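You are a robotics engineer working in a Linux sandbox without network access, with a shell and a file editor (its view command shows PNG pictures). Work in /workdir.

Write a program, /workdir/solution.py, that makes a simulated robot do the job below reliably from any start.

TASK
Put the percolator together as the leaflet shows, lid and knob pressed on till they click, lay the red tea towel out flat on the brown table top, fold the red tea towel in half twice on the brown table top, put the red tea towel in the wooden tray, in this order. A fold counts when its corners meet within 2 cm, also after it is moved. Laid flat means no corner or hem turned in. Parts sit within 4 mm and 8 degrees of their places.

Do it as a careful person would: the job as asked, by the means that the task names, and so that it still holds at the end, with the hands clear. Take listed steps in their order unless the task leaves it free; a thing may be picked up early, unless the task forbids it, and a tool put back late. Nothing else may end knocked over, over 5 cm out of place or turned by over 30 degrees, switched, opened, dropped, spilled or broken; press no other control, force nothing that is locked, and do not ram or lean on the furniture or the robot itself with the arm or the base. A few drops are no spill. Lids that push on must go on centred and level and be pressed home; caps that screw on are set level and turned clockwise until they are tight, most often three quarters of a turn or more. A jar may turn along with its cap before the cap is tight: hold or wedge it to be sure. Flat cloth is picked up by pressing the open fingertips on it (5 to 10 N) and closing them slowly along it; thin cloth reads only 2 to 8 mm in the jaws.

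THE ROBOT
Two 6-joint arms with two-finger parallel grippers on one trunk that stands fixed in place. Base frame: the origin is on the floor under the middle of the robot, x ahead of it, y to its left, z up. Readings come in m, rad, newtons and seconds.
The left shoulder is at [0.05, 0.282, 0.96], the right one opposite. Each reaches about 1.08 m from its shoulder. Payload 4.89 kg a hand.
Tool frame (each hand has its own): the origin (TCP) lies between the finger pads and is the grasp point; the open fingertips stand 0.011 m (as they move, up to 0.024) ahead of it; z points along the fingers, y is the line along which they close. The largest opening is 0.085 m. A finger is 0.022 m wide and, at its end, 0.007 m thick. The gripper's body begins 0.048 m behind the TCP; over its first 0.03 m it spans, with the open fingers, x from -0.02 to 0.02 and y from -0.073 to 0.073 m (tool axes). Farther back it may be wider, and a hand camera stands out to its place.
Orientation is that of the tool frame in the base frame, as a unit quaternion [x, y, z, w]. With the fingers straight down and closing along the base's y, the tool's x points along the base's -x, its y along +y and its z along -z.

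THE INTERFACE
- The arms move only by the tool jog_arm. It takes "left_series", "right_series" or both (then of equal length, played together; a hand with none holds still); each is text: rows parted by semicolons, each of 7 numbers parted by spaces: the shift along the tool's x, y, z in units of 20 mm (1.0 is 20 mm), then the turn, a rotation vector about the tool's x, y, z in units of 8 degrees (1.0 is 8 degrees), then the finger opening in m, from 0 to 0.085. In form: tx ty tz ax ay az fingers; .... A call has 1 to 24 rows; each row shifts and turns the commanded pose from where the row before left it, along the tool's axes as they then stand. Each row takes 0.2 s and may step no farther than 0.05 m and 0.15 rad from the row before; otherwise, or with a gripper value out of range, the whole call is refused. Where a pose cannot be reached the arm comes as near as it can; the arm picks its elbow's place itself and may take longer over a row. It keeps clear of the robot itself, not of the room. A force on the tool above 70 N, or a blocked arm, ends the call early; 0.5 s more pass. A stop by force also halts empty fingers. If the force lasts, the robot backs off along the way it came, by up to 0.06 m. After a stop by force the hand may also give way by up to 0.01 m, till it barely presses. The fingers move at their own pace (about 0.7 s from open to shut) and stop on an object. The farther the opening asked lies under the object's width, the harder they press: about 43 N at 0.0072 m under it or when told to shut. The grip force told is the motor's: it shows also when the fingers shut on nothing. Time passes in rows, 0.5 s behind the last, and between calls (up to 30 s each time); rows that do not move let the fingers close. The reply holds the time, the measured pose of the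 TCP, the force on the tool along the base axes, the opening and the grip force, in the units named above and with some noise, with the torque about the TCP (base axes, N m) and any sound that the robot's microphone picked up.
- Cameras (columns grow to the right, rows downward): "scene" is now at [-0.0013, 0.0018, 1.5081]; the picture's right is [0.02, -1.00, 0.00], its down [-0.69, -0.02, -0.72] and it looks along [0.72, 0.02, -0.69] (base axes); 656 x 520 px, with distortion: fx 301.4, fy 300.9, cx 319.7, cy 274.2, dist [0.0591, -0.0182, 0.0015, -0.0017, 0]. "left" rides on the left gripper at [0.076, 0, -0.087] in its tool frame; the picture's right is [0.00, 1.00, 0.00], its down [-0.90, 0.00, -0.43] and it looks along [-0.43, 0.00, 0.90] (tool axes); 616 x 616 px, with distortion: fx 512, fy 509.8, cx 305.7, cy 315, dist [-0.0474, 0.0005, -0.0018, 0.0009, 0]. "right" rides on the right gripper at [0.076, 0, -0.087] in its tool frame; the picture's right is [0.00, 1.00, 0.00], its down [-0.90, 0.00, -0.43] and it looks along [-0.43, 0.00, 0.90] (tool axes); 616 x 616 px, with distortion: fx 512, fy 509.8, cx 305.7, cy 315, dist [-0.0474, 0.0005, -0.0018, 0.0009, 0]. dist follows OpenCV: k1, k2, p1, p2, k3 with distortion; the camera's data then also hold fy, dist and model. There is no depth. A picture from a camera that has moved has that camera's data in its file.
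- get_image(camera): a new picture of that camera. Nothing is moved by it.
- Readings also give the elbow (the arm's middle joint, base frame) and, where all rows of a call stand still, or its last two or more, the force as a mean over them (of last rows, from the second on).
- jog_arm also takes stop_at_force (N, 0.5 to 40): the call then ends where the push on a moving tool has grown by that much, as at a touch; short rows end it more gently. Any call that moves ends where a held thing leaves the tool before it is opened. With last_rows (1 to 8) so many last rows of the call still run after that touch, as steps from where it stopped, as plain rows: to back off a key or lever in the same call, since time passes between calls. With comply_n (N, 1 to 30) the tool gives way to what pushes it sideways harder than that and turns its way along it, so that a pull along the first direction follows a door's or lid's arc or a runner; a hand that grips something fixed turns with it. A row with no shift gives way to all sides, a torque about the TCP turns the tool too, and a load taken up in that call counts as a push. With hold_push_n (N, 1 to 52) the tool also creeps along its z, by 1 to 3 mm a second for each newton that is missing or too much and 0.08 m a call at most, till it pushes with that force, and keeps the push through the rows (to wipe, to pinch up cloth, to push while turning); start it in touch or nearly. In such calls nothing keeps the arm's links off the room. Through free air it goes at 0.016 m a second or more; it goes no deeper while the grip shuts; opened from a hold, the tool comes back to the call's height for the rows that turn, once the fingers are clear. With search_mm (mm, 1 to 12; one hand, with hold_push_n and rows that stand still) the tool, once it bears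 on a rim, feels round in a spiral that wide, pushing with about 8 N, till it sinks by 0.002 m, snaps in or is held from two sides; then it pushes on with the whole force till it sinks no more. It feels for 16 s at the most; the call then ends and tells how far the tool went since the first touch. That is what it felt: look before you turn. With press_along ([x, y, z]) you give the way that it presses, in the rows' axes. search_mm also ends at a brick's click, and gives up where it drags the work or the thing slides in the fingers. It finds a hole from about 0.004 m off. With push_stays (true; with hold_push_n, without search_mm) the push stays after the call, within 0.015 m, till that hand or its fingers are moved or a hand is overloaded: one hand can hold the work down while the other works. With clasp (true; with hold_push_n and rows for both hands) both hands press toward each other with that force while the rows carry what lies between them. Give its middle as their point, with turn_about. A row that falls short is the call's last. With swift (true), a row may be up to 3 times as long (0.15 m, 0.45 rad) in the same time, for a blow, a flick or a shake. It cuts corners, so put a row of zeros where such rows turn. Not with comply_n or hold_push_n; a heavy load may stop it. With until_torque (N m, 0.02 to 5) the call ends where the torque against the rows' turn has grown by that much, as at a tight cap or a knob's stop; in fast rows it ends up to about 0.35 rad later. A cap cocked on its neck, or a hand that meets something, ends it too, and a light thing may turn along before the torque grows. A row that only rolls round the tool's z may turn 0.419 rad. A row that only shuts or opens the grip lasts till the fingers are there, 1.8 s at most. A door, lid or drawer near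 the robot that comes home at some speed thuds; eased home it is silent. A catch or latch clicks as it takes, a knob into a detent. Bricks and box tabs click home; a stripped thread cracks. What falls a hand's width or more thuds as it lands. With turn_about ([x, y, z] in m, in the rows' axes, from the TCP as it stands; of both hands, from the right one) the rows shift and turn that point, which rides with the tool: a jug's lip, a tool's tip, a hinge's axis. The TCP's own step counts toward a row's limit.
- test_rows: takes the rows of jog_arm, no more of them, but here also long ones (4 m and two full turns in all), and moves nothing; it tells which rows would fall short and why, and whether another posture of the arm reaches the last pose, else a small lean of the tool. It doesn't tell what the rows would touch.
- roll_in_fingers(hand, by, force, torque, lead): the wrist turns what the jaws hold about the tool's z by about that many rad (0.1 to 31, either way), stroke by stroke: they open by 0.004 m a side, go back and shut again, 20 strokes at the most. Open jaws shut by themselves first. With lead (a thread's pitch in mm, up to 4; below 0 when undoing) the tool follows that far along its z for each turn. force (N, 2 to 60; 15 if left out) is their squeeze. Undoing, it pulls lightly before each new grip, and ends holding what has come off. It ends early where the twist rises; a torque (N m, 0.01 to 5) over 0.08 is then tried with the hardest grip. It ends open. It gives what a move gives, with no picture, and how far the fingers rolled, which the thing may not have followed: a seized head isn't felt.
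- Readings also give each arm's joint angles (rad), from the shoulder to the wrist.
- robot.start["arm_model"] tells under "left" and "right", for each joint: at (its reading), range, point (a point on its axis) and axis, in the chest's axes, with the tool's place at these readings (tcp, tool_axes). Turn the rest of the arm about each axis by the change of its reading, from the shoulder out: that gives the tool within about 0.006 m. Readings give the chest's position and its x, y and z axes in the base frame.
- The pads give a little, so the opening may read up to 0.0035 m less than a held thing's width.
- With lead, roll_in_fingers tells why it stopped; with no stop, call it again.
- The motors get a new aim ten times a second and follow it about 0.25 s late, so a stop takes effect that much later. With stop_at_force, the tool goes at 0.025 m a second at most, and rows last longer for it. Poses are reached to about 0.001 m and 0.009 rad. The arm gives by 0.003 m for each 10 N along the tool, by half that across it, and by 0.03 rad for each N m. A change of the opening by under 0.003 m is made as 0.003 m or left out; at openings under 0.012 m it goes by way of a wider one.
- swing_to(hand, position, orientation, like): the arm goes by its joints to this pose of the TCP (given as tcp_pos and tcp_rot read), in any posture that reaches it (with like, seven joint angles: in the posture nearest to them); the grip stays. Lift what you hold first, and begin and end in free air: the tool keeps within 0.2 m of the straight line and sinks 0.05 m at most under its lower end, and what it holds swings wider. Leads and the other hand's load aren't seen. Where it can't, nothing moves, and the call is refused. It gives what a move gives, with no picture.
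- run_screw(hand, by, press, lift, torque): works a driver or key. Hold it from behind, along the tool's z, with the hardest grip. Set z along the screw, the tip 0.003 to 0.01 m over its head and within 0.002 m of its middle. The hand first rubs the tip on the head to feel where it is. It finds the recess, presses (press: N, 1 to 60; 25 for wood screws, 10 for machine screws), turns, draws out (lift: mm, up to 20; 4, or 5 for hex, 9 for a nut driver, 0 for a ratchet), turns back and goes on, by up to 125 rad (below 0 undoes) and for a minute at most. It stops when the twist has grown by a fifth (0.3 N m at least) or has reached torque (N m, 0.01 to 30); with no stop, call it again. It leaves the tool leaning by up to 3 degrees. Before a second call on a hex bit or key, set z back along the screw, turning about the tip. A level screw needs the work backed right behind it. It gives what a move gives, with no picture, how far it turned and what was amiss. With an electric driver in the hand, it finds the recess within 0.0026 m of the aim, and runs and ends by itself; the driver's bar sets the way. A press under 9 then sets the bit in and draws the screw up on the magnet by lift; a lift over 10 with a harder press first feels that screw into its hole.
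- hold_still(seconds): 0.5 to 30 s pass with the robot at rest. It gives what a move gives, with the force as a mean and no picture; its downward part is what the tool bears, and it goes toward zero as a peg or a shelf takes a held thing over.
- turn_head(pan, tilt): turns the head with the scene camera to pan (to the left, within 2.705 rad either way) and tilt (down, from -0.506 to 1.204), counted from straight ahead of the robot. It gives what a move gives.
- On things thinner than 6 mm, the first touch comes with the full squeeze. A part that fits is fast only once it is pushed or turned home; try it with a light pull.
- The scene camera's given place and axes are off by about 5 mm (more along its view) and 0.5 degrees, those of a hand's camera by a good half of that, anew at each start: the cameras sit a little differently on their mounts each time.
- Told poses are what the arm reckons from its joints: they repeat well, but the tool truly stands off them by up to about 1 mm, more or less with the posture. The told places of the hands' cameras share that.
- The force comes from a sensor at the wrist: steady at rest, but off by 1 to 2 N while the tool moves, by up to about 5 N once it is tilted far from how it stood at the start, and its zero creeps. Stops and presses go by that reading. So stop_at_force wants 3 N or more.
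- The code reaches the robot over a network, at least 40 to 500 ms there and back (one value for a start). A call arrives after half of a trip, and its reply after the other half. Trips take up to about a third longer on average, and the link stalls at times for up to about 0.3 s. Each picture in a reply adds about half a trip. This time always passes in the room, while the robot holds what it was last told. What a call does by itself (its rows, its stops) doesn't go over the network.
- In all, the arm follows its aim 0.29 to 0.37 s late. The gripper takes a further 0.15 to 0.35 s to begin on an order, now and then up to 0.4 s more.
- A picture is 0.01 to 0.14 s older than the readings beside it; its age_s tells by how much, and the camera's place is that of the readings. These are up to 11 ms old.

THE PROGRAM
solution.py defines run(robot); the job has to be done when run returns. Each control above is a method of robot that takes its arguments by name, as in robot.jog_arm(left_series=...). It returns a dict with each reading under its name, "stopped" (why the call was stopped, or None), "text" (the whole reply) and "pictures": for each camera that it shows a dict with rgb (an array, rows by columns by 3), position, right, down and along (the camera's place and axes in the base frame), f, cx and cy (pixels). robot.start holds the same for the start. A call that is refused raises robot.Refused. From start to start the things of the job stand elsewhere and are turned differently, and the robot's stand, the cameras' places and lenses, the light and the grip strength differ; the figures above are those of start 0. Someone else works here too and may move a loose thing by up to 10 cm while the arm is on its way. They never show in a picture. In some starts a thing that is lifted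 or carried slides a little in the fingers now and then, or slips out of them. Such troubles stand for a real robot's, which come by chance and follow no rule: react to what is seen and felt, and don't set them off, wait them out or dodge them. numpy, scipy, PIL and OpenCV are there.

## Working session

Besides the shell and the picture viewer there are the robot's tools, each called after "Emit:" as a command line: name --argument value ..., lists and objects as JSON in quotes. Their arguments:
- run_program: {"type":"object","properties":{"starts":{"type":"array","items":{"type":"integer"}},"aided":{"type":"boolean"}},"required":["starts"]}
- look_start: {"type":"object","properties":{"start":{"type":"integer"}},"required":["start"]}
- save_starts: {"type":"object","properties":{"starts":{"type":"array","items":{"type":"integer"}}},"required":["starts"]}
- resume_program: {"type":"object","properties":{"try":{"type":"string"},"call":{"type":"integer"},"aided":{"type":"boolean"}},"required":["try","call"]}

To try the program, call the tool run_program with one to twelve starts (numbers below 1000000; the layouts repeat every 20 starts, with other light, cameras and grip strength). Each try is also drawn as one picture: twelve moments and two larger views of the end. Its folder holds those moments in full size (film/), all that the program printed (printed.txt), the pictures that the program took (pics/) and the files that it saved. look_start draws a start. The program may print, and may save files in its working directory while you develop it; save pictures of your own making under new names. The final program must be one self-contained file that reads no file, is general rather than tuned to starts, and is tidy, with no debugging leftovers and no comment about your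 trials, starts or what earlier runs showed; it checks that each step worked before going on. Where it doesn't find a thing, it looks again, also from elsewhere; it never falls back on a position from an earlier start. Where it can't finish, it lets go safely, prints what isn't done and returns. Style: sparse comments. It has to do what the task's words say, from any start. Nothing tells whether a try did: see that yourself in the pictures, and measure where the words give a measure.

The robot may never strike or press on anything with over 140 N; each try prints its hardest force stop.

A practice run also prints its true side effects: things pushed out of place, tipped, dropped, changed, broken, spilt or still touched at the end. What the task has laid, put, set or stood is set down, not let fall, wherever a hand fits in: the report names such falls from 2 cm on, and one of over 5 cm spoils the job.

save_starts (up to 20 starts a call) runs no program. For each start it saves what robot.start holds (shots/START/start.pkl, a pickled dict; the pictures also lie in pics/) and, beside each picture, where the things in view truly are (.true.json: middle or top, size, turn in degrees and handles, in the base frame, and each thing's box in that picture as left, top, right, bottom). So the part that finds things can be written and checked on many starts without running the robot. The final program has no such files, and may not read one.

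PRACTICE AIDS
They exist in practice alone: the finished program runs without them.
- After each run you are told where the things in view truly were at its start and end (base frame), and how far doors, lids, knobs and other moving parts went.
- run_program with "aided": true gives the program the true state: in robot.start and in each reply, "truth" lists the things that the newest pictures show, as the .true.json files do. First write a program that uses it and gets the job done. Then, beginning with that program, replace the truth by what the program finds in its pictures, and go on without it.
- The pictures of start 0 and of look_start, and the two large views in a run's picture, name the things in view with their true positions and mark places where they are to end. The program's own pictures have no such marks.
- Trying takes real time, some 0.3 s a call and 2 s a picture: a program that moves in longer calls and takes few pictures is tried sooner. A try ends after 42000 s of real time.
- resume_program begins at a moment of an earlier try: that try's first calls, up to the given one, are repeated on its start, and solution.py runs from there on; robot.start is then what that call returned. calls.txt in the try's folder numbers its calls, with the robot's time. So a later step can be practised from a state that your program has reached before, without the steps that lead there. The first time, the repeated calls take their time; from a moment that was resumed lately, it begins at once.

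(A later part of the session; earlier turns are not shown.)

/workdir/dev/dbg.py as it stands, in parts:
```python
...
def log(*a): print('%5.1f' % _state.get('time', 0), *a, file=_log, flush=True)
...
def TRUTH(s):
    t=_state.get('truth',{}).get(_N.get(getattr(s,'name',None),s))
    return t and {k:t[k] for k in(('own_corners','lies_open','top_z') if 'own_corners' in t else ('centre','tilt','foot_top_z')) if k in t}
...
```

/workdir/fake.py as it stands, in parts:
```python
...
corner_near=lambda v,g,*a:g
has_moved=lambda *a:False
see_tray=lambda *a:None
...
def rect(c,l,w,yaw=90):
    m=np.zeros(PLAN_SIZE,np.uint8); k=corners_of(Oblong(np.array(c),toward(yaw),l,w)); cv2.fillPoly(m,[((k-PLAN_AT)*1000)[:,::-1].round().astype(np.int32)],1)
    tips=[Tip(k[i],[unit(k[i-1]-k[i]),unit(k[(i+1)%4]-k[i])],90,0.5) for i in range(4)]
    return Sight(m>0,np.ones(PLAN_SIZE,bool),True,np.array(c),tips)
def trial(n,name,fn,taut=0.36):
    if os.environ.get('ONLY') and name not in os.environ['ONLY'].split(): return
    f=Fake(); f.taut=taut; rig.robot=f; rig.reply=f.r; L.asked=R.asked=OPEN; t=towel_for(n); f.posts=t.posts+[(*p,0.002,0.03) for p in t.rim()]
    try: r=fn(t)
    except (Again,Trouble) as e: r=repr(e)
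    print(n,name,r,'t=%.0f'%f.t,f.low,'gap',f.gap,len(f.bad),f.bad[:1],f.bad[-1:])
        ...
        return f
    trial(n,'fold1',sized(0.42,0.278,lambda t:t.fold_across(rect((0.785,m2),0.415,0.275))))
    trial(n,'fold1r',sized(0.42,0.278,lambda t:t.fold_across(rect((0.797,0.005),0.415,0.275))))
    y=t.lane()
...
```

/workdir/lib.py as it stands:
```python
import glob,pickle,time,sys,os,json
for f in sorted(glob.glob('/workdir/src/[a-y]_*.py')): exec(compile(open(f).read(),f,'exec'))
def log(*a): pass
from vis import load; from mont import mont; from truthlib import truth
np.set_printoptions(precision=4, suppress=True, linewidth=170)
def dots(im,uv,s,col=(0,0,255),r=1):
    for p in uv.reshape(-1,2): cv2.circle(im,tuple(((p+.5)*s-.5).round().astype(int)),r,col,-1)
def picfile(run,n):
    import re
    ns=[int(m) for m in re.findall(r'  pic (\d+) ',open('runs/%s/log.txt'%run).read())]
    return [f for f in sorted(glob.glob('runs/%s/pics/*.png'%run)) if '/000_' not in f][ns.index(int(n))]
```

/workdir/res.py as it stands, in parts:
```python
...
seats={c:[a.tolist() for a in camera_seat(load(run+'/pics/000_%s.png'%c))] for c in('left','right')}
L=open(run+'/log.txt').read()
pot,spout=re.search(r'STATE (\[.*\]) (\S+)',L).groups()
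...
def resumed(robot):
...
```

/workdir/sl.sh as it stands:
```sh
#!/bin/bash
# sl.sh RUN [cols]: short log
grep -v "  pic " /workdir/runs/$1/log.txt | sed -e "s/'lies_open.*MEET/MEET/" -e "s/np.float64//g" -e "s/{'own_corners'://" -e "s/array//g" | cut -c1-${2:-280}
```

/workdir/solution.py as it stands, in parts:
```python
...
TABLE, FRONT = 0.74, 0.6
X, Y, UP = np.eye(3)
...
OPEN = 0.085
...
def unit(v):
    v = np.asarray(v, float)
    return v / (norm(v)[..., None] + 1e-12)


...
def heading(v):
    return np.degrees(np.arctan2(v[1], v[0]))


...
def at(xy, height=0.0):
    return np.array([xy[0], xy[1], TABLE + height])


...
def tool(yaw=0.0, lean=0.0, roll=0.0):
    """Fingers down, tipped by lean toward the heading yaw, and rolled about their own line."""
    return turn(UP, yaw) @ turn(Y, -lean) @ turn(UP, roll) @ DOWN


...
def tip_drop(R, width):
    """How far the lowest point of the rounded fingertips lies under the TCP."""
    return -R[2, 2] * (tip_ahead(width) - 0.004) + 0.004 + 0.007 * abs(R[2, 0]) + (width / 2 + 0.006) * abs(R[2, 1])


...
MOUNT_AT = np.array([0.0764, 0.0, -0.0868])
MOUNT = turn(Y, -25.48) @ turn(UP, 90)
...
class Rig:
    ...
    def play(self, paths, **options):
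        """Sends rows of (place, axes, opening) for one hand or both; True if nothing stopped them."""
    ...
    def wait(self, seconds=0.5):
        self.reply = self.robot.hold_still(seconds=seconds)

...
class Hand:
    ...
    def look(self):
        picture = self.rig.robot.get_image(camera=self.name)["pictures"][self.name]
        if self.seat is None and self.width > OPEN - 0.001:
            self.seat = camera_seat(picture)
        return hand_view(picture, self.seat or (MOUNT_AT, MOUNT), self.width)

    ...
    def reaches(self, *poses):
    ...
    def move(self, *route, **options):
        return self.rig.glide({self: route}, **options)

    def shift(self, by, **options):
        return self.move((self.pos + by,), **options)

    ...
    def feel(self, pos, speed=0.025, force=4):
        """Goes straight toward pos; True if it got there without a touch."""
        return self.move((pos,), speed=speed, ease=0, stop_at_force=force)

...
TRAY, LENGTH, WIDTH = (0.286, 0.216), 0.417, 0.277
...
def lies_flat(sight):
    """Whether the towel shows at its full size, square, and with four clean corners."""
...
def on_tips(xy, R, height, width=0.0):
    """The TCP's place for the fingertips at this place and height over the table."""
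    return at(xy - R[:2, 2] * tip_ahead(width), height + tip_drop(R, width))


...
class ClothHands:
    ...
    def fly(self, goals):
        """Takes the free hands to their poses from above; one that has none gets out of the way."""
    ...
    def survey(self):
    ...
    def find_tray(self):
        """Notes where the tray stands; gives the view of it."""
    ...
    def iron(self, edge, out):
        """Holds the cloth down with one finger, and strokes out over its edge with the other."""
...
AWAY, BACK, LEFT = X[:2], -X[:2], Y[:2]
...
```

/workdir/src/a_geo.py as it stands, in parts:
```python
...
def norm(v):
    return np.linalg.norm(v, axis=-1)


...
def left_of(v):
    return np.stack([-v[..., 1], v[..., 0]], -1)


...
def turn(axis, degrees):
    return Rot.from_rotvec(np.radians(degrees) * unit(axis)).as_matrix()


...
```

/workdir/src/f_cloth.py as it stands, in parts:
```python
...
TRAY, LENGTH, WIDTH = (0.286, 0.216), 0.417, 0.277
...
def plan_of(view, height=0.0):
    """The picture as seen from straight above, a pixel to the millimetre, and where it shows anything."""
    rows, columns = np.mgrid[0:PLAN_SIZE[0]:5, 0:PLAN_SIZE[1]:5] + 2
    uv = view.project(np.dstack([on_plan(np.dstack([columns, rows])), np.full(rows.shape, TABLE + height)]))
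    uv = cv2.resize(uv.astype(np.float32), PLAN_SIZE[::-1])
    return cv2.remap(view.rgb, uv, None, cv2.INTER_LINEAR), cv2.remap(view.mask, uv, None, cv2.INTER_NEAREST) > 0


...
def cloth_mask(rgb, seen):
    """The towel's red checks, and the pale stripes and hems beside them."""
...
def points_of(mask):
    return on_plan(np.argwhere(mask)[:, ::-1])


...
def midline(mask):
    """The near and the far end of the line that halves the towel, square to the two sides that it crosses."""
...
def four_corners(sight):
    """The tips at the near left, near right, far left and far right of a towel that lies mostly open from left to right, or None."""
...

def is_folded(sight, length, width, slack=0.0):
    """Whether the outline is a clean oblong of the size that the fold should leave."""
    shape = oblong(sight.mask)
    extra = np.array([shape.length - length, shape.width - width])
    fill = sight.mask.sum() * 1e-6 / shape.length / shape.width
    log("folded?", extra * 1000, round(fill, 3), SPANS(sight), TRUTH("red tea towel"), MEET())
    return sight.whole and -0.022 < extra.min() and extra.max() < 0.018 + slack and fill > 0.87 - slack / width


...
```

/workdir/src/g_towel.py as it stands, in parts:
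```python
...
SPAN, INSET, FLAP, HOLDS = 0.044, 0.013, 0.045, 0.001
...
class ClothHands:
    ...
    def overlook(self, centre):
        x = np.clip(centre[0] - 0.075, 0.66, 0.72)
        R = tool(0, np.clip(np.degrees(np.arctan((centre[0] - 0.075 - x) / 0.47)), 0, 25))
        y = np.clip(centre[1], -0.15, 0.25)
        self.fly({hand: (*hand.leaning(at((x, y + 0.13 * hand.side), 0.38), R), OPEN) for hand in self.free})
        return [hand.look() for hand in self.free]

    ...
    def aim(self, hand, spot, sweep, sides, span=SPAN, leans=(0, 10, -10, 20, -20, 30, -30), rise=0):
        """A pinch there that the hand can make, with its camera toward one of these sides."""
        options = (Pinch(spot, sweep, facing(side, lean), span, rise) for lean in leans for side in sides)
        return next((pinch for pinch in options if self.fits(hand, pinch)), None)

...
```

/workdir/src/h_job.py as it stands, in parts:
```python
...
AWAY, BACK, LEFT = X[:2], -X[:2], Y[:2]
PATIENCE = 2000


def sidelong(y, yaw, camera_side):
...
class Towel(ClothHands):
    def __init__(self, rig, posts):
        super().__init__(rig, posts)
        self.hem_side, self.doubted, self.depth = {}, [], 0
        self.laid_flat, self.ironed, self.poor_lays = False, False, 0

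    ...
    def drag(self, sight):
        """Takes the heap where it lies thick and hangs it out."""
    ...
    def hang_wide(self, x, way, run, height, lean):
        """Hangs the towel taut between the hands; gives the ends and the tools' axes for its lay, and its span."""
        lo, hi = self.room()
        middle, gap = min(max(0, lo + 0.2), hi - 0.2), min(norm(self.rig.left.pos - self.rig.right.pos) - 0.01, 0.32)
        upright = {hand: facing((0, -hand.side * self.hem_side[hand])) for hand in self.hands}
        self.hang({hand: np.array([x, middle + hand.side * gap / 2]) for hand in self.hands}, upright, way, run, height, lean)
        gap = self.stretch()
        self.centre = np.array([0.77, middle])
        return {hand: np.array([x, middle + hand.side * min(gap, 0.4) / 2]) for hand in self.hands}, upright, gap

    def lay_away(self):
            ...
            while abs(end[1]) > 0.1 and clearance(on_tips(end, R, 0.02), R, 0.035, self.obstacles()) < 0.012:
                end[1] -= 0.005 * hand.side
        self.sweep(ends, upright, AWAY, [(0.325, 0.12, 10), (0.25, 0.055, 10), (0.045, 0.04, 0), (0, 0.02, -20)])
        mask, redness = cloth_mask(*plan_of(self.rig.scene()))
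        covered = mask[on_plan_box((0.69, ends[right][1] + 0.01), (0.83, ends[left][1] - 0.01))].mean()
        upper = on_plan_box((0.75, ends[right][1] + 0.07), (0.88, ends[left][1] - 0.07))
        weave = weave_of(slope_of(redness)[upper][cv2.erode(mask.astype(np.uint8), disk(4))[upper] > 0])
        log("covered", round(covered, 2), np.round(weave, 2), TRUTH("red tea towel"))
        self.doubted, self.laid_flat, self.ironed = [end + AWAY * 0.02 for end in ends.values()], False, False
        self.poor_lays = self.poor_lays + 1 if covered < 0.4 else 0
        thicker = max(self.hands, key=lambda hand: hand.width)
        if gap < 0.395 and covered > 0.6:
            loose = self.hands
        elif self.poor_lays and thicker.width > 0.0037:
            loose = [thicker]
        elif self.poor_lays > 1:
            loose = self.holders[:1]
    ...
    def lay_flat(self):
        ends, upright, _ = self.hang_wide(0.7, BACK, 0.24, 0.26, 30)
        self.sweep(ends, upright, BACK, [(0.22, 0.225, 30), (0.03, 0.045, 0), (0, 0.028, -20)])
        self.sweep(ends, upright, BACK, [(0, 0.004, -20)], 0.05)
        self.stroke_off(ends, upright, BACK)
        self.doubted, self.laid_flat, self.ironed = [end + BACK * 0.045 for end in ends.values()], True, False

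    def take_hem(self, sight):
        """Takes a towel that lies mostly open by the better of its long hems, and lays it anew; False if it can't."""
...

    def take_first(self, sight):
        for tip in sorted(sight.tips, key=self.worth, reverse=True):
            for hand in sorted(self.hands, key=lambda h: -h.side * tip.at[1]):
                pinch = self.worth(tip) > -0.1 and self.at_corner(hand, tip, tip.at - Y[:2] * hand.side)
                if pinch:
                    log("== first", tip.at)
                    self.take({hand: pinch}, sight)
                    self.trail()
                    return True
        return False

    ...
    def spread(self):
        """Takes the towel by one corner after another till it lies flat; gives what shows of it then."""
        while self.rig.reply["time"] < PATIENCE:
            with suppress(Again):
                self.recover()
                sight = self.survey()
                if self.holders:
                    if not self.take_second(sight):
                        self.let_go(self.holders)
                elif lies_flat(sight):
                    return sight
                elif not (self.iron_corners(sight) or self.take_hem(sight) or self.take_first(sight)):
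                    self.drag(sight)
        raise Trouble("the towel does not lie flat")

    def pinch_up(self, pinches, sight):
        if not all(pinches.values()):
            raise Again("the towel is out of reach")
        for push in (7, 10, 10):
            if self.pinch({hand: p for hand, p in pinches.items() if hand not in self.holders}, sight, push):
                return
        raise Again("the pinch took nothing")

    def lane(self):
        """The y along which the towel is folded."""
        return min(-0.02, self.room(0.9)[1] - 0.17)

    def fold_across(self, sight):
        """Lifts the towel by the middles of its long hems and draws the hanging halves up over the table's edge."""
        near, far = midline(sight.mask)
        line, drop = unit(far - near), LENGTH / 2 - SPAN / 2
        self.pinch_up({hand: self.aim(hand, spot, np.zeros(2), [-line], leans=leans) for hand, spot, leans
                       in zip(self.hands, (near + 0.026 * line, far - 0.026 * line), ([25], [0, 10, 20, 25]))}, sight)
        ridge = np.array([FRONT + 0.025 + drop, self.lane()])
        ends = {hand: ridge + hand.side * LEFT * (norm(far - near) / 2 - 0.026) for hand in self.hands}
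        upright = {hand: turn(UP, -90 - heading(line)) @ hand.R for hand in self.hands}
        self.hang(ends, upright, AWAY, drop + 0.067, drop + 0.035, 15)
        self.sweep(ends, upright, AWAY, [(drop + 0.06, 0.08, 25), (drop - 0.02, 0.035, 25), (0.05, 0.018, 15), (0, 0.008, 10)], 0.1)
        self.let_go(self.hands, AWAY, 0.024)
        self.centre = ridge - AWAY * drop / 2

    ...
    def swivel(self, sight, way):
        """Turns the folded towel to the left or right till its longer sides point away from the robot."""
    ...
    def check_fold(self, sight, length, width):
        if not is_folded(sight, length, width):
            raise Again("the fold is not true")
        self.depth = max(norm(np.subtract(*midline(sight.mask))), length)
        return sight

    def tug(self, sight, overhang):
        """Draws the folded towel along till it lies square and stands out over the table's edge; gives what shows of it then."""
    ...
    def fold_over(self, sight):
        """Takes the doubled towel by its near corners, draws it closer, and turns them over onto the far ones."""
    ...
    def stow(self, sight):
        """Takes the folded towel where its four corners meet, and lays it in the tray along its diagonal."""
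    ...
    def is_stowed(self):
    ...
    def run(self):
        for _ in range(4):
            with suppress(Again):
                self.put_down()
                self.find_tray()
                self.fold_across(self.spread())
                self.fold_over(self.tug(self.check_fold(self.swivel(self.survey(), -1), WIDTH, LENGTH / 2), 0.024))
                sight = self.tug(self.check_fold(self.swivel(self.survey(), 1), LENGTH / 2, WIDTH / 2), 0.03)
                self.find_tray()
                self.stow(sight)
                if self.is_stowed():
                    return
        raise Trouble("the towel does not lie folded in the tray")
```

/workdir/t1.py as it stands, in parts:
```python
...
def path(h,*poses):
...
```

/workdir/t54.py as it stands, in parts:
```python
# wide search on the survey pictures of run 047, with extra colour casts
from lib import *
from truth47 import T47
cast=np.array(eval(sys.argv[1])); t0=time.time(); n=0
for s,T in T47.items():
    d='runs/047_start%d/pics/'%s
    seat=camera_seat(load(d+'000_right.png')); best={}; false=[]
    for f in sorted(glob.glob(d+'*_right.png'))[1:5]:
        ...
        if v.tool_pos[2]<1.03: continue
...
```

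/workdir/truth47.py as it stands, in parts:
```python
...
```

```bash
cd /workdir && sed -e "s/^L=open(run+'\/log.txt').read()//" -e "s/^pot,spout=.*/pot,spout='[0.85,-0.44,0.74]','0.0'/" res.py > res2.py && cat > dev/y1.py <<'EOF'
def corners():
    return np.array(TRUTH("red tea towel")['own_corners'])
def views(hand,c,out):
    for back,height,lean in((0.0,0.10,0),(0.0,0.10,25),(0.0,0.06,40)):
        R=tool(heading(out),lean)
        cam=R@MOUNT_AT; along=R@MOUNT[:,2]
        pos=at(c)-along*(0.2)-cam
        ok=hand.reaches((pos,R)); log('view',pos,lean,ok)
        if ok and pos[2]-tip_drop(R,OPEN)>TABLE+0.02:
            hand.move((hand.pos+UP*0.03,),(pos,R,OPEN)); hand.look()
def run(robot):
    rig,pot,t=resumed(robot); t.centre=np.array([0.78,0.0]); hand=rig.left
    try:
        sight=t.survey(); k=corners(); log('corners',k)
        i=k[:,2].argmax(); c=k[i,:2]; mid=k.mean(0)[:2]
        t.fly({hand:(at(c,0.14),tool(),OPEN)})
        views(hand,c,unit(c-mid)); views(hand,c,AWAY)
        def state(what):
            hand.move((at(hand.pos,0.1),),(at(c-[0.02,0],0.1),tool(),OPEN)); hand.look(); log(what,corners()[i])
        state('before')
        out=unit(np.sign(c-mid))
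        t.iron(c+0.004*out,LEFT); state('ironed left')
        for push,secs in((8,1),(30,1),(30,20)):
            c=corners()[i,:2]
            hand.move((at(c-[0.006,0.004],0.06),tool(),0)); hand.feel(on_tips(c-[0.006,0.004],tool(),0))
            rig.play({hand:[(hand.pos,hand.R,0)]*10},hold_push_n=push,push_stays=True); rig.wait(secs); log('pressed',hand.pos,hand.force)
            hand.shift(UP*0.03,speed=0.05); state('after press %d N %d s'%(push,secs))
        rig.wait(30); state('waited')
    except (Again,Trouble) as why: log('STOP',why)
EOF
python3 res2.py 047_start1001 dev/y1.py && python3 -c "import ast;ast.parse(open('/workdir/solution.py').read())"
```

```text
(no output)
```

Emit:
resume_program --try "047_start1001" --call 188 --aided true

```text
start 1001: the program ran to its end; ended at 518 s after 51 calls; force stops 0; side effects: none; picture: runs/048_start1001/film.png
truly, at the start (base frame, m): percolator pot middle [0.89, -0.154, 0.802], turned 15.0 degrees; pump stem middle [0.679, -0.368, 0.798], turned 80.0 degrees; grounds basket middle [0.731, -0.15, 0.759], turned -109.0 degrees; spreader disc middle [0.725, -0.057, 0.747], turned 97.0 degrees; percolator lid middle [0.926, -0.351, 0.754], turned 108.0 degrees; lid knob middle [0.683, -0.253, 0.753], turned 30.0 degrees; red tea towel middle [0.915, 0.123, 0.758], its own corners [[0.814, 0.126, 0.741], [0.916, 0.17, 0.741], [1.091, 0.172, 0.741], [0.908, 0.026, 0.741]], 29% lying open; brown table top top [0.91, 0.1, 0.74], turned -90.0 degrees; wooden tray inside top [0.926, 0.482, 0.744], turned -87.0 degrees
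truly, at the end (base frame, m): percolator pot middle [0.851, -0.461, 0.802], turned 15.0 degrees; percolator lid middle [0.849, -0.462, 0.873], turned 122.0 degrees; lid knob middle [0.849, -0.462, 0.89], turned 33.0 degrees; red tea towel middle [0.779, 0.004, 0.741], its own corners [[0.644, 0.212, 0.741], [0.915, 0.207, 0.754], [0.916, -0.203, 0.741], [0.64, -0.205, 0.742]], 100% lying open; brown table top top [0.91, 0.1, 0.74], turned -90.0 degrees; wooden tray middle [0.926, 0.482, 0.755], turned -87.0 degrees
```

```bash
cd /workdir; ./sl.sh 048_start1001 250; python3 - <<'EOF'
import cv2,glob,numpy as np,os
fs=[f for f in sorted(glob.glob('/workdir/runs/048_start1001/pics/*_left.png')) if '/000_' not in f][1:]
ims=[]
for f in fs[-16:]:
    im=cv2.resize(cv2.imread(f),(480,480)); cv2.putText(im,os.path.basename(f)[:3],(5,20),0,0.7,(255,255,255),2); ims.append(im)
while len(ims)%4: ims.append(ims[0]*0)
cv2.imwrite('/workdir/v/a.png',np.vstack([np.hstack(ims[i:i+4]) for i in range(0,len(ims),4)]))
EOF
```

```text
388.4 sight True [0.7792 0.0023] [([0.64, -0.206], 90, (0.67)), ([0.641, 0.211], 93, (0.61)), ([0.916, -0.205], 96, (0.45)), ([0.922, 0.203], 81, (-0.13))]  [[0.642, 0.212, 0.741], [0.914, 0.197, 0.762], [0.916, -0.203, 0.741], [0.64, -0.205, 0.742]]
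388.4 corners [[ 0.642  0.212  0.741]
 [ 0.914  0.197  0.762]
 [ 0.916 -0.203  0.741]
 [ 0.64  -0.205  0.742]]
392.0 view [0.9085 0.1891 0.8337] 0 True
394.9 view [0.8865 0.1572 0.8209] 25 True
397.2 view [0.8755 0.1414 0.8056] 40 True
399.4 view [0.9044 0.197  0.8337] 0 True
403.5 view [0.8656 0.197  0.8209] 25 True
405.9 view [0.8464 0.197  0.8056] 40 True
410.8 before [0.914 0.197 0.762]
410.8 iron [0.9168 0.1998] [0. 1.] 0.082
415.5 anchored [(([0.9167, 0.1447, 0.7708]), 0.0, ([-1., -1.,  1.]))]  [[0.642, 0.212, 0.741], [0.914, 0.197, 0.762], [0.916, -0.203, 0.741], [0.64, -0.205, 0.742]], 'lies_open': 1.0, 'top_z': 0.762} 
421.5 swept [(([0.9171, 0.1892, 0.753 ]), 83.3, ([-1., -2.,  5.]))]  [[0.644, 0.212, 0.741], [0.914, 0.206, 0.755], [0.916, -0.203, 0.741], [0.64, -0.205, 0.742]], 'lies_open': 1.0, 'top_z': 0.755} 
425.6 ironed left [0.914 0.205 0.756]
431.0   !! 28 ["stopped in row 8 (left hand): the force on the tool changed by as much as was asked; the commanded pose now lies on the row's line, as far along as the tool got"]
435.5 pressed [0.9082 0.2007 0.7653] [-0.3  0.1  8.7]
439.7 after press 8 N 1 s [0.914 0.206 0.755]
444.7   !! 35 ["stopped in row 8 (left hand): the force on the tool changed by as much as was asked; the commanded pose now lies on the row's line, as far along as the tool got"]
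449.3 pressed [0.9084 0.2028 0.7651] [-6.1  0.5 29.7]
452.9 after press 30 N 1 s [0.915 0.206 0.755]
481.2 pressed [0.9096 0.2022 0.7652] [-5.7  0.8 30.3]
485.4 after press 30 N 20 s [0.915 0.207 0.754]
517.9 waited [0.915 0.207 0.754]
```

View /workdir/v/a.png

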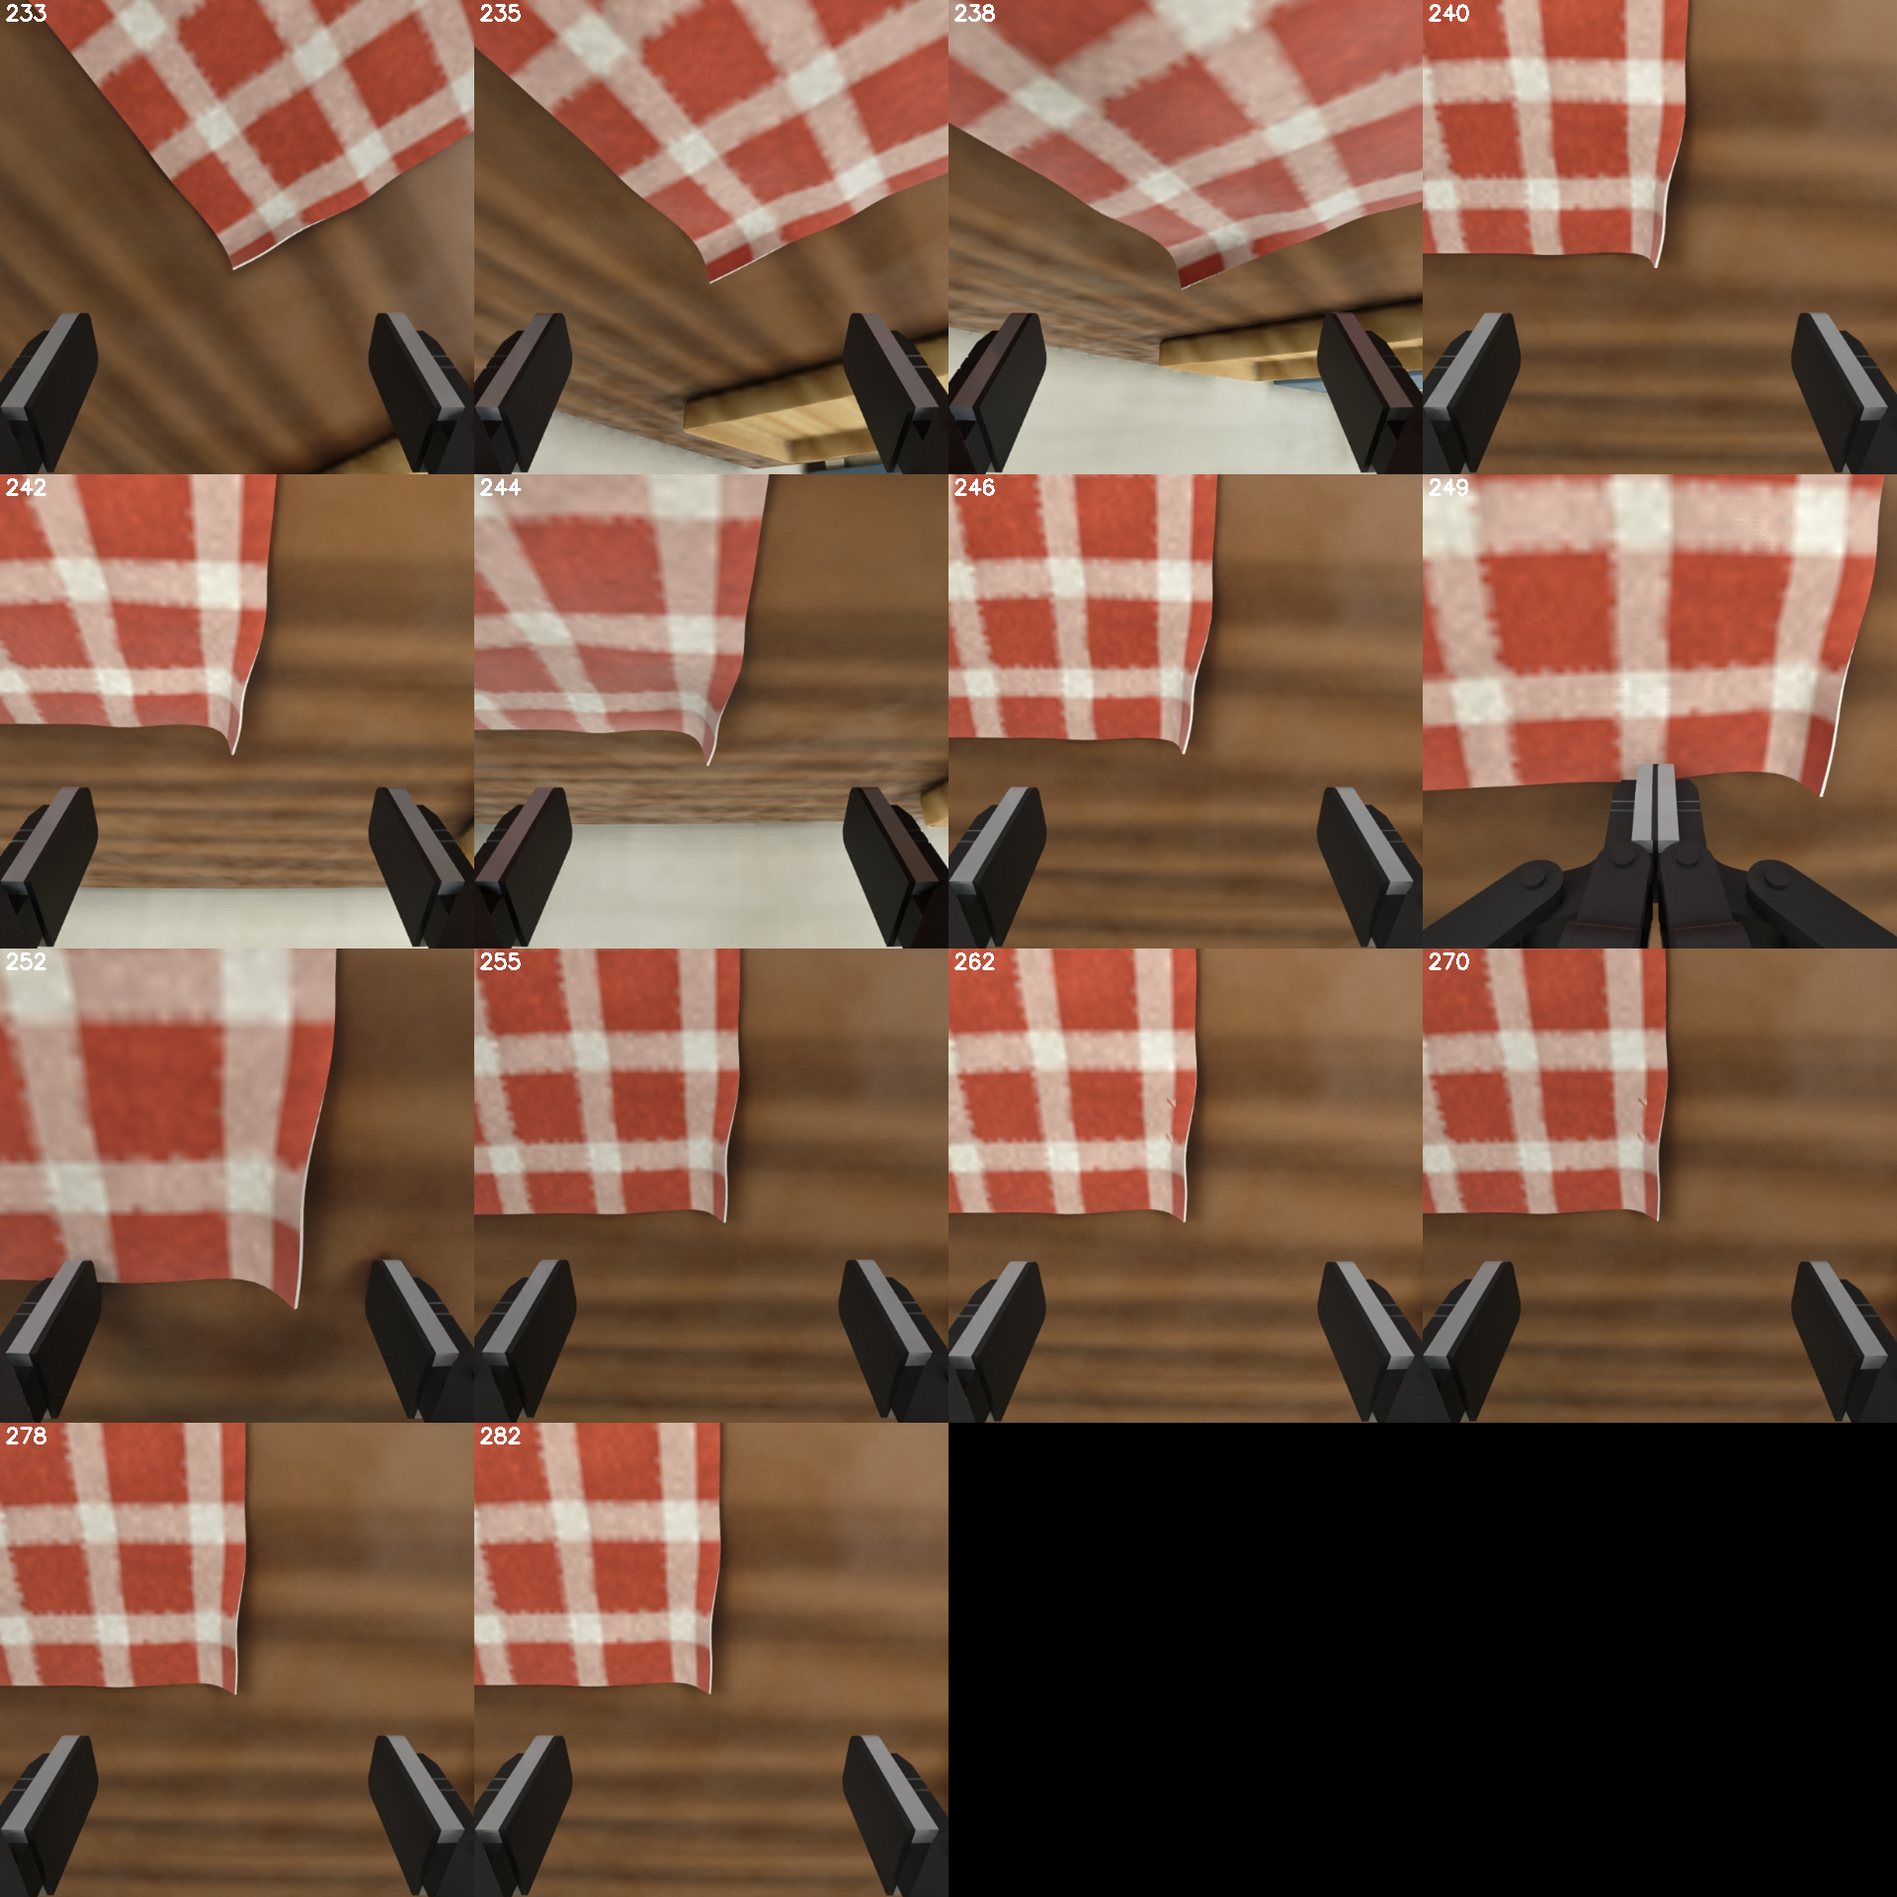

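```bash
cd /workdir && python3 - <<'EOF'
def sub(f, a, b):
    s=open(f).read(); assert s.count(a)==1,(f,a,s.count(a)); open(f,'w').write(s.replace(a,b))
sub('src/f_cloth.py','''def is_folded(''','''def lift_of(views, corner, out):
    """How high a corner stands, from how much farther out it seems to lie in a slanting view than in a steep one."""
    reaches = []
    for view in views:
        points = points_of(cloth_mask(*plan_of(view))[0]) - corner
        reaches.append((points[norm(points) < 0.05] @ out).max(initial=-0.05))
    slants = [(corner - view.pos[:2]) @ out / (view.pos[2] - TABLE) for view in views]
    log("lift", corner, np.round(reaches, 4), np.round(slants, 2))
    return (reaches[1] - reaches[0]) / (slants[1] - slants[0])


def is_folded(''')
sub('src/h_job.py','''    def take_first(self''','''    def raised(self, sight):
        """The flat towel's corners as (side, place, way out, how high it stands)."""
        tips, corners = four_corners(sight), []
        left = unit(tips[0].at - tips[1].at)
        for hand, steep in [(hand, hand.look()) for hand in self.hands]:
            R = tool(heading(left * hand.side), 22)
            self.fly({hand: (at(sight.centre - 0.02 * hand.side * left, 0.24) - R @ MOUNT_AT, R, OPEN)})
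            views = steep, hand.look()
            for tip, near in zip(tips[hand.side < 0::2], (1, -1)):
                out = unit(hand.side * left + near * left_of(left))
                corners.append((hand.side, tip.at, out, lift_of(views, tip.at, out)))
        log("raised", [round(c[3] * 1000, 1) for c in corners], TRUTH("red tea towel"))
        return corners

    def take_first(self''')
sub('src/h_job.py','''    def fold_across(self, sight):
        """Lifts the towel by the middles of its long hems and draws the hanging halves up over the table's edge."""
        near, far = midline(sight.mask)
        line, drop = unit(far - near), LENGTH / 2 - SPAN / 2
        self.pinch_up({hand: self.aim(hand, spot, np.zeros(2), [-line], leans=leans) for hand, spot, leans
                       in zip(self.hands, ''','''    def fold_across(self, sight, under):
        """Lifts the towel by the middles of its long hems and draws the hanging halves up over the table's edge, that side's half under."""
        near, far = midline(sight.mask)
        line, drop = unit(far - near), LENGTH / 2 - SPAN / 2
        self.pinch_up({hand: self.aim(hand, spot, np.zeros(2), [-line], leans=leans) for hand, spot, leans
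                       in zip(self.hands[::under], ''')
sub('src/h_job.py','turn(UP, -90 - heading(line)) @ hand.R for','turn(UP, -90 * under - heading(line)) @ hand.R for')
s=open('fake.py').read()
s=s.replace("t.fold_across(rect((0.785,m2),0.415,0.275))))","t.fold_across(rect((0.785,m2),0.415,0.275),1)))\n    trial(n,'fold1m',lambda t:t.fold_across(rect((0.785,m2),0.415,0.275),-1))\n    trial(n,'fold1mr',lambda t:t.fold_across(rect((0.797,-0.05),0.415,0.275),-1))\n    def raised(t): t.overlook((0.785,m2)); t.raised(rect((0.785,m2),0.415,0.275)); t.fold_across(rect((0.785,m2),0.415,0.275),1)\n    trial(n,'raised',raised)\n    def raisedm(t): t.overlook((0.785,m2)); t.raised(rect((0.785,m2),0.415,0.275)); t.fold_across(rect((0.785,m2),0.415,0.275),-1)\n    trial(n,'raisedm',raisedm)\n    def diag(t):\n        t.overlook((0.785,m2))\n        for s,c,o,l in t.raised(rect((0.785,m2),0.415,0.275)): t.iron(c,o)\n    trial(n,'diag',diag)")
s=s.replace("t.fold_across(rect((0.797,0.005),0.415,0.275))","t.fold_across(rect((0.797,0.005),0.415,0.275),1)").replace("has_moved=lambda","lift_of=lambda *a:0\nhas_moved=lambda")
open('fake.py','w').write(s)
EOF
ONLY="fold1 fold1m fold1mr raised raisedm diag" timeout 550 python3 fake.py 0 3 7 9 13 2>&1 | cut -c1-250
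```

```text
0 fold1 None t=24 (0.115, 'left', [0.818, 0.106, 0.773], 95) gap (0.088, 48, 36, 4) 0 [] []
0 fold1m None t=24 (0.006, 'right', [0.836, -0.169, 0.821], -95) gap (0.088, 36, 48, 4) 0 [] []
0 fold1mr None t=24 (0.009, 'right', [0.836, -0.166, 0.821], -95) gap (0.039, 36, 47, 4) 5 [('left', [0.83, 0.08, 0.785], 22)] [('left', [0.836, 0.065, 0.823], 22)]
0 raised None t=34 (0.115, 'left', [0.818, 0.106, 0.773], 95) gap (0.088, 48, 36, 14) 0 [] []
0 raisedm None t=34 (0.006, 'right', [0.836, -0.169, 0.821], -95) gap (0.088, 36, 48, 14) 0 [] []
0 diag None t=66 (0.08, 'right', [0.915, -0.2, 0.759], 45) gap (0.103, 13, 5, 2) 0 [] []
3 fold1 None t=24 (0.038, 'left', [0.824, 0.106, 0.772], 95) gap (0.088, 48, 36, 4) 0 [] []
3 fold1m None t=24 (0.006, 'right', [0.836, -0.169, 0.821], -95) gap (0.088, 36, 48, 4) 0 [] []
3 fold1mr None t=24 (0.009, 'right', [0.836, -0.166, 0.821], -95) gap (0.039, 36, 47, 4) 5 [('left', [0.83, 0.08, 0.785], 22)] [('left', [0.836, 0.065, 0.823], 22)]
3 raised None t=34 (0.038, 'left', [0.824, 0.106, 0.772], 95) gap (0.088, 48, 36, 14) 0 [] []
3 raisedm None t=34 (0.006, 'right', [0.836, -0.169, 0.821], -95) gap (0.088, 36, 48, 14) 0 [] []
3 diag None t=66 (0.01, 'left', [0.91, 0.195, 0.763], 135) gap (0.103, 13, 5, 2) 0 [] []
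7 fold1 None t=24 (0.067, 'left', [0.827, 0.106, 0.772], 95) gap (0.088, 48, 36, 4) 0 [] []
7 fold1m None t=24 (0.006, 'right', [0.836, -0.169, 0.821], -95) gap (0.088, 36, 48, 4) 0 [] []
7 fold1mr None t=24 (0.009, 'right', [0.836, -0.166, 0.821], -95) gap (0.039, 36, 47, 4) 5 [('left', [0.83, 0.08, 0.785], 22)] [('left', [0.836, 0.065, 0.823], 22)]
7 raised None t=34 (0.067, 'left', [0.827, 0.106, 0.772], 95) gap (0.088, 48, 36, 14) 0 [] []
7 raisedm None t=34 (0.006, 'right', [0.836, -0.169, 0.821], -95) gap (0.088, 36, 48, 14) 0 [] []
7 diag None t=66 (0.026, 'left', [0.915, 0.2, 0.759], 135) gap (0.103, 13, 5, 2) 0 [] []
9 fold1 None t=24 (0.03, 'left', [0.824, 0.103, 0.772], 95) gap (0.083, 48, 36, 4) 0 [] []
9 fold1m None t=24 (0.009, 'right', [0.836, -0.166, 0.821], -95) gap (0.083, 36, 48, 4) 0 [] []
9 fold1mr None t=24 (0.009, 'right', [0.836, -0.166, 0.821], -95) gap (0.039, 36, 47, 4) 5 [('left', [0.83, 0.08, 0.785], 22)] [('left', [0.836, 0.065, 0.823], 22)]
9 raised None t=34 (0.03, 'left', [0.824, 0.103, 0.772], 95) gap (0.083, 48, 36, 14) 0 [] []
9 raisedm None t=34 (0.009, 'right', [0.836, -0.166, 0.821], -95) gap (0.083, 36, 48, 14) 0 [] []
9 diag None t=66 (0.006, 'left', [0.906, 0.184, 0.766], 135) gap (0.103, 13, 5, 2) 0 [] []
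13 fold1 None t=24 (0.09, 'left', [0.827, 0.106, 0.772], 95) gap (0.088, 48, 36, 4) 0 [] []
13 fold1m None t=24 (0.006, 'right', [0.836, -0.169, 0.821], -95) gap (0.088, 36, 48, 4) 0 [] []
13 fold1mr None t=24 (0.009, 'right', [0.836, -0.166, 0.821], -95) gap (0.039, 36, 47, 4) 5 [('left', [0.83, 0.08, 0.785], 22)] [('left', [0.836, 0.065, 0.823], 22)]
13 raised None t=34 (0.09, 'left', [0.827, 0.106, 0.772], 95) gap (0.088, 48, 36, 14) 0 [] []
13 raisedm None t=34 (0.006, 'right', [0.836, -0.169, 0.821], -95) gap (0.088, 36, 48, 14) 0 [] []
13 diag None t=66 (0.064, 'left', [0.915, 0.2, 0.759], 135) gap (0.103, 13, 5, 2) 0 [] []
```

```bash
cd /workdir && python3 - <<'EOF'
def sub(f, a, b):
    s=open(f).read(); assert s.count(a)==1,(f,a,s.count(a)); open(f,'w').write(s.replace(a,b))
sub('src/h_job.py','ridge = np.array([FRONT + 0.025 + drop, self.lane()])','ridge = np.array([FRONT + 0.025 + drop, self.lane() + 0.04 * (under < 0)])')
sub('src/h_job.py','''        """Takes the towel by one corner after another till it lies flat; gives what shows of it then."""
        while''','''        """Takes the towel by one corner after another till it lies flat; gives what shows of it then, and the side that lies flatter."""
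        while''')
sub('src/h_job.py','''                elif lies_flat(sight):
                    return sight
''','''                elif lies_flat(sight):
                    corners = self.raised(sight)
                    highest = max(corners, key=lambda corner: corner.lift)
                    if highest.lift < (0.019 if self.smoothed else 0.011):
                        return sight, -highest.side if highest.lift > 0.006 else 1
                    self.smooth(corners, sight)
''')
sub('src/h_job.py','''        """The flat towel's corners as (side, place, way out, how high it stands)."""''','''        """Looks how high each corner of the spread towel stands."""''')
sub('src/h_job.py','corners.append((hand.side, tip.at, out, lift_of(views, tip.at, out)))','corners.append(Corner(hand.side, tip.at, out, lift_of(views, tip.at, out)))')
sub('src/h_job.py','''    def take_first(self''','''    def smooth(self, corners, sight):
        """Strokes out the corners that stand up, or lays the towel anew if that was in vain."""
        if self.smoothed:
            return self.take_hem(sight) or self.drag(sight)
        self.smoothed = self.ironed = True
        for corner in corners:
            if corner.lift >= 0.011:
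                self.iron(corner.at, corner.out)

    def take_first(self''')
sub('src/h_job.py','PATIENCE = 2000\n','PATIENCE = 2000\nCorner = namedtuple("Corner", "side at out lift")\n')
sub('src/h_job.py','self.laid_flat, self.ironed, self.poor_lays = False, False, 0','self.laid_flat, self.ironed, self.smoothed, self.poor_lays = False, False, False, 0')
sub('src/h_job.py','''        self.centre = np.array([0.77, middle])
''','''        self.centre, self.ironed, self.smoothed = np.array([0.77, middle]), False, False
''')
sub('src/h_job.py','self.doubted, self.laid_flat, self.ironed = [end + AWAY * 0.02 for end in ends.values()], False, False','self.doubted, self.laid_flat = [end + AWAY * 0.02 for end in ends.values()], False')
sub('src/h_job.py','self.doubted, self.laid_flat, self.ironed = [end + BACK * 0.045 for end in ends.values()], True, False','self.doubted, self.laid_flat = [end + BACK * 0.045 for end in ends.values()], True')
sub('src/h_job.py','self.fold_across(self.spread())','self.fold_across(*self.spread())')
EOF
ONLY="fold1m fold1mr" timeout 550 python3 fake.py 0 3 7 9 13 15 17 2>&1 | cut -c1-250
cat > dev/y2.py <<'EOF'
def run(robot):
    rig,pot,t=resumed(robot); t.centre=np.array([0.78,0.0]); t.laid_flat=True
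    try:
        sight,under=t.spread(); log('under',under)
        t.fold_across(sight,under)
        t.fold_over(t.tug(t.check_fold(t.swivel(t.survey(), -1), WIDTH, LENGTH / 2), 0.024))
        sight = t.tug(t.check_fold(t.swivel(t.survey(), 1), LENGTH / 2, WIDTH / 2), 0.03)
        t.find_tray(); t.stow(sight); log('stowed',t.is_stowed())
    except (Again,Trouble) as why: log('STOP',why)
EOF
python3 res2.py 047_start1001 dev/y2.py; echo "PATIENCE=520" >> solution.py
```

```text
0 fold1m None t=24 (0.045, 'right', [0.836, -0.129, 0.821], -95) gap (0.088, 36, 48, 4) 0 [] []
0 fold1mr None t=24 (0.048, 'right', [0.836, -0.126, 0.821], -95) gap (0.039, 36, 47, 4) 1 [('left', [0.836, 0.105, 0.823], 22)] [('left', [0.836, 0.105, 0.823], 22)]
3 fold1m None t=24 (0.045, 'right', [0.836, -0.129, 0.821], -95) gap (0.088, 36, 48, 4) 0 [] []
3 fold1mr None t=24 (0.048, 'right', [0.836, -0.126, 0.821], -95) gap (0.039, 36, 47, 4) 1 [('left', [0.836, 0.105, 0.823], 22)] [('left', [0.836, 0.105, 0.823], 22)]
7 fold1m None t=24 (0.045, 'right', [0.836, -0.129, 0.821], -95) gap (0.088, 36, 48, 4) 0 [] []
7 fold1mr None t=24 (0.048, 'right', [0.836, -0.126, 0.821], -95) gap (0.039, 36, 47, 4) 1 [('left', [0.836, 0.105, 0.823], 22)] [('left', [0.836, 0.105, 0.823], 22)]
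9 fold1m None t=24 (0.048, 'right', [0.836, -0.126, 0.821], -95) gap (0.083, 36, 48, 4) 0 [] []
9 fold1mr None t=24 (0.048, 'right', [0.836, -0.126, 0.821], -95) gap (0.039, 36, 47, 4) 1 [('left', [0.836, 0.105, 0.823], 22)] [('left', [0.836, 0.105, 0.823], 22)]
13 fold1m None t=24 (0.045, 'right', [0.836, -0.129, 0.821], -95) gap (0.088, 36, 48, 4) 0 [] []
13 fold1mr None t=24 (0.048, 'right', [0.836, -0.126, 0.821], -95) gap (0.039, 36, 47, 4) 1 [('left', [0.836, 0.105, 0.823], 22)] [('left', [0.836, 0.105, 0.823], 22)]
15 fold1m None t=24 (0.045, 'right', [0.836, -0.129, 0.821], -95) gap (0.088, 36, 48, 4) 0 [] []
15 fold1mr None t=24 (0.048, 'right', [0.836, -0.126, 0.821], -95) gap (0.039, 36, 47, 4) 1 [('left', [0.836, 0.105, 0.823], 22)] [('left', [0.836, 0.105, 0.823], 22)]
17 fold1m None t=24 (0.045, 'right', [0.836, -0.129, 0.821], -95) gap (0.088, 36, 48, 4) 0 [] []
17 fold1mr None t=24 (0.048, 'right', [0.836, -0.126, 0.821], -95) gap (0.039, 36, 47, 4) 1 [('left', [0.836, 0.105, 0.823], 22)] [('left', [0.836, 0.105, 0.823], 22)]
```

Emit:
resume_program --try "047_start1001" --call 188 --aided true

```text
start 1001: the program ran to its end; ended at 547 s after 90 calls; force stops 0; side effects: none; picture: runs/049_start1001/film.png
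truly, at the start (base frame, m): percolator pot middle [0.89, -0.154, 0.802], turned 15.0 degrees; pump stem middle [0.679, -0.368, 0.798], turned 80.0 degrees; grounds basket middle [0.731, -0.15, 0.759], turned -109.0 degrees; spreader disc middle [0.725, -0.057, 0.747], turned 97.0 degrees; percolator lid middle [0.926, -0.351, 0.754], turned 108.0 degrees; lid knob middle [0.683, -0.253, 0.753], turned 30.0 degrees; red tea towel middle [0.915, 0.123, 0.758], its own corners [[0.814, 0.126, 0.741], [0.916, 0.17, 0.741], [1.091, 0.172, 0.741], [0.908, 0.026, 0.741]], 29% lying open; brown table top top [0.91, 0.1, 0.74], turned -90.0 degrees; wooden tray inside top [0.926, 0.482, 0.744], turned -87.0 degrees
truly, at the end (base frame, m): percolator pot middle [0.851, -0.461, 0.802], turned 15.0 degrees; percolator lid middle [0.849, -0.462, 0.873], turned 122.0 degrees; lid knob middle [0.849, -0.462, 0.89], turned 33.0 degrees; red tea towel middle [0.781, 0.002, 0.741], its own corners [[0.92, 0.206, 0.741], [0.645, 0.212, 0.741], [0.643, -0.206, 0.741], [0.919, -0.206, 0.741]], 100% lying open; brown table top top [0.91, 0.1, 0.74], turned -90.0 degrees; wooden tray middle [0.926, 0.482, 0.755], turned -87.0 degrees
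```

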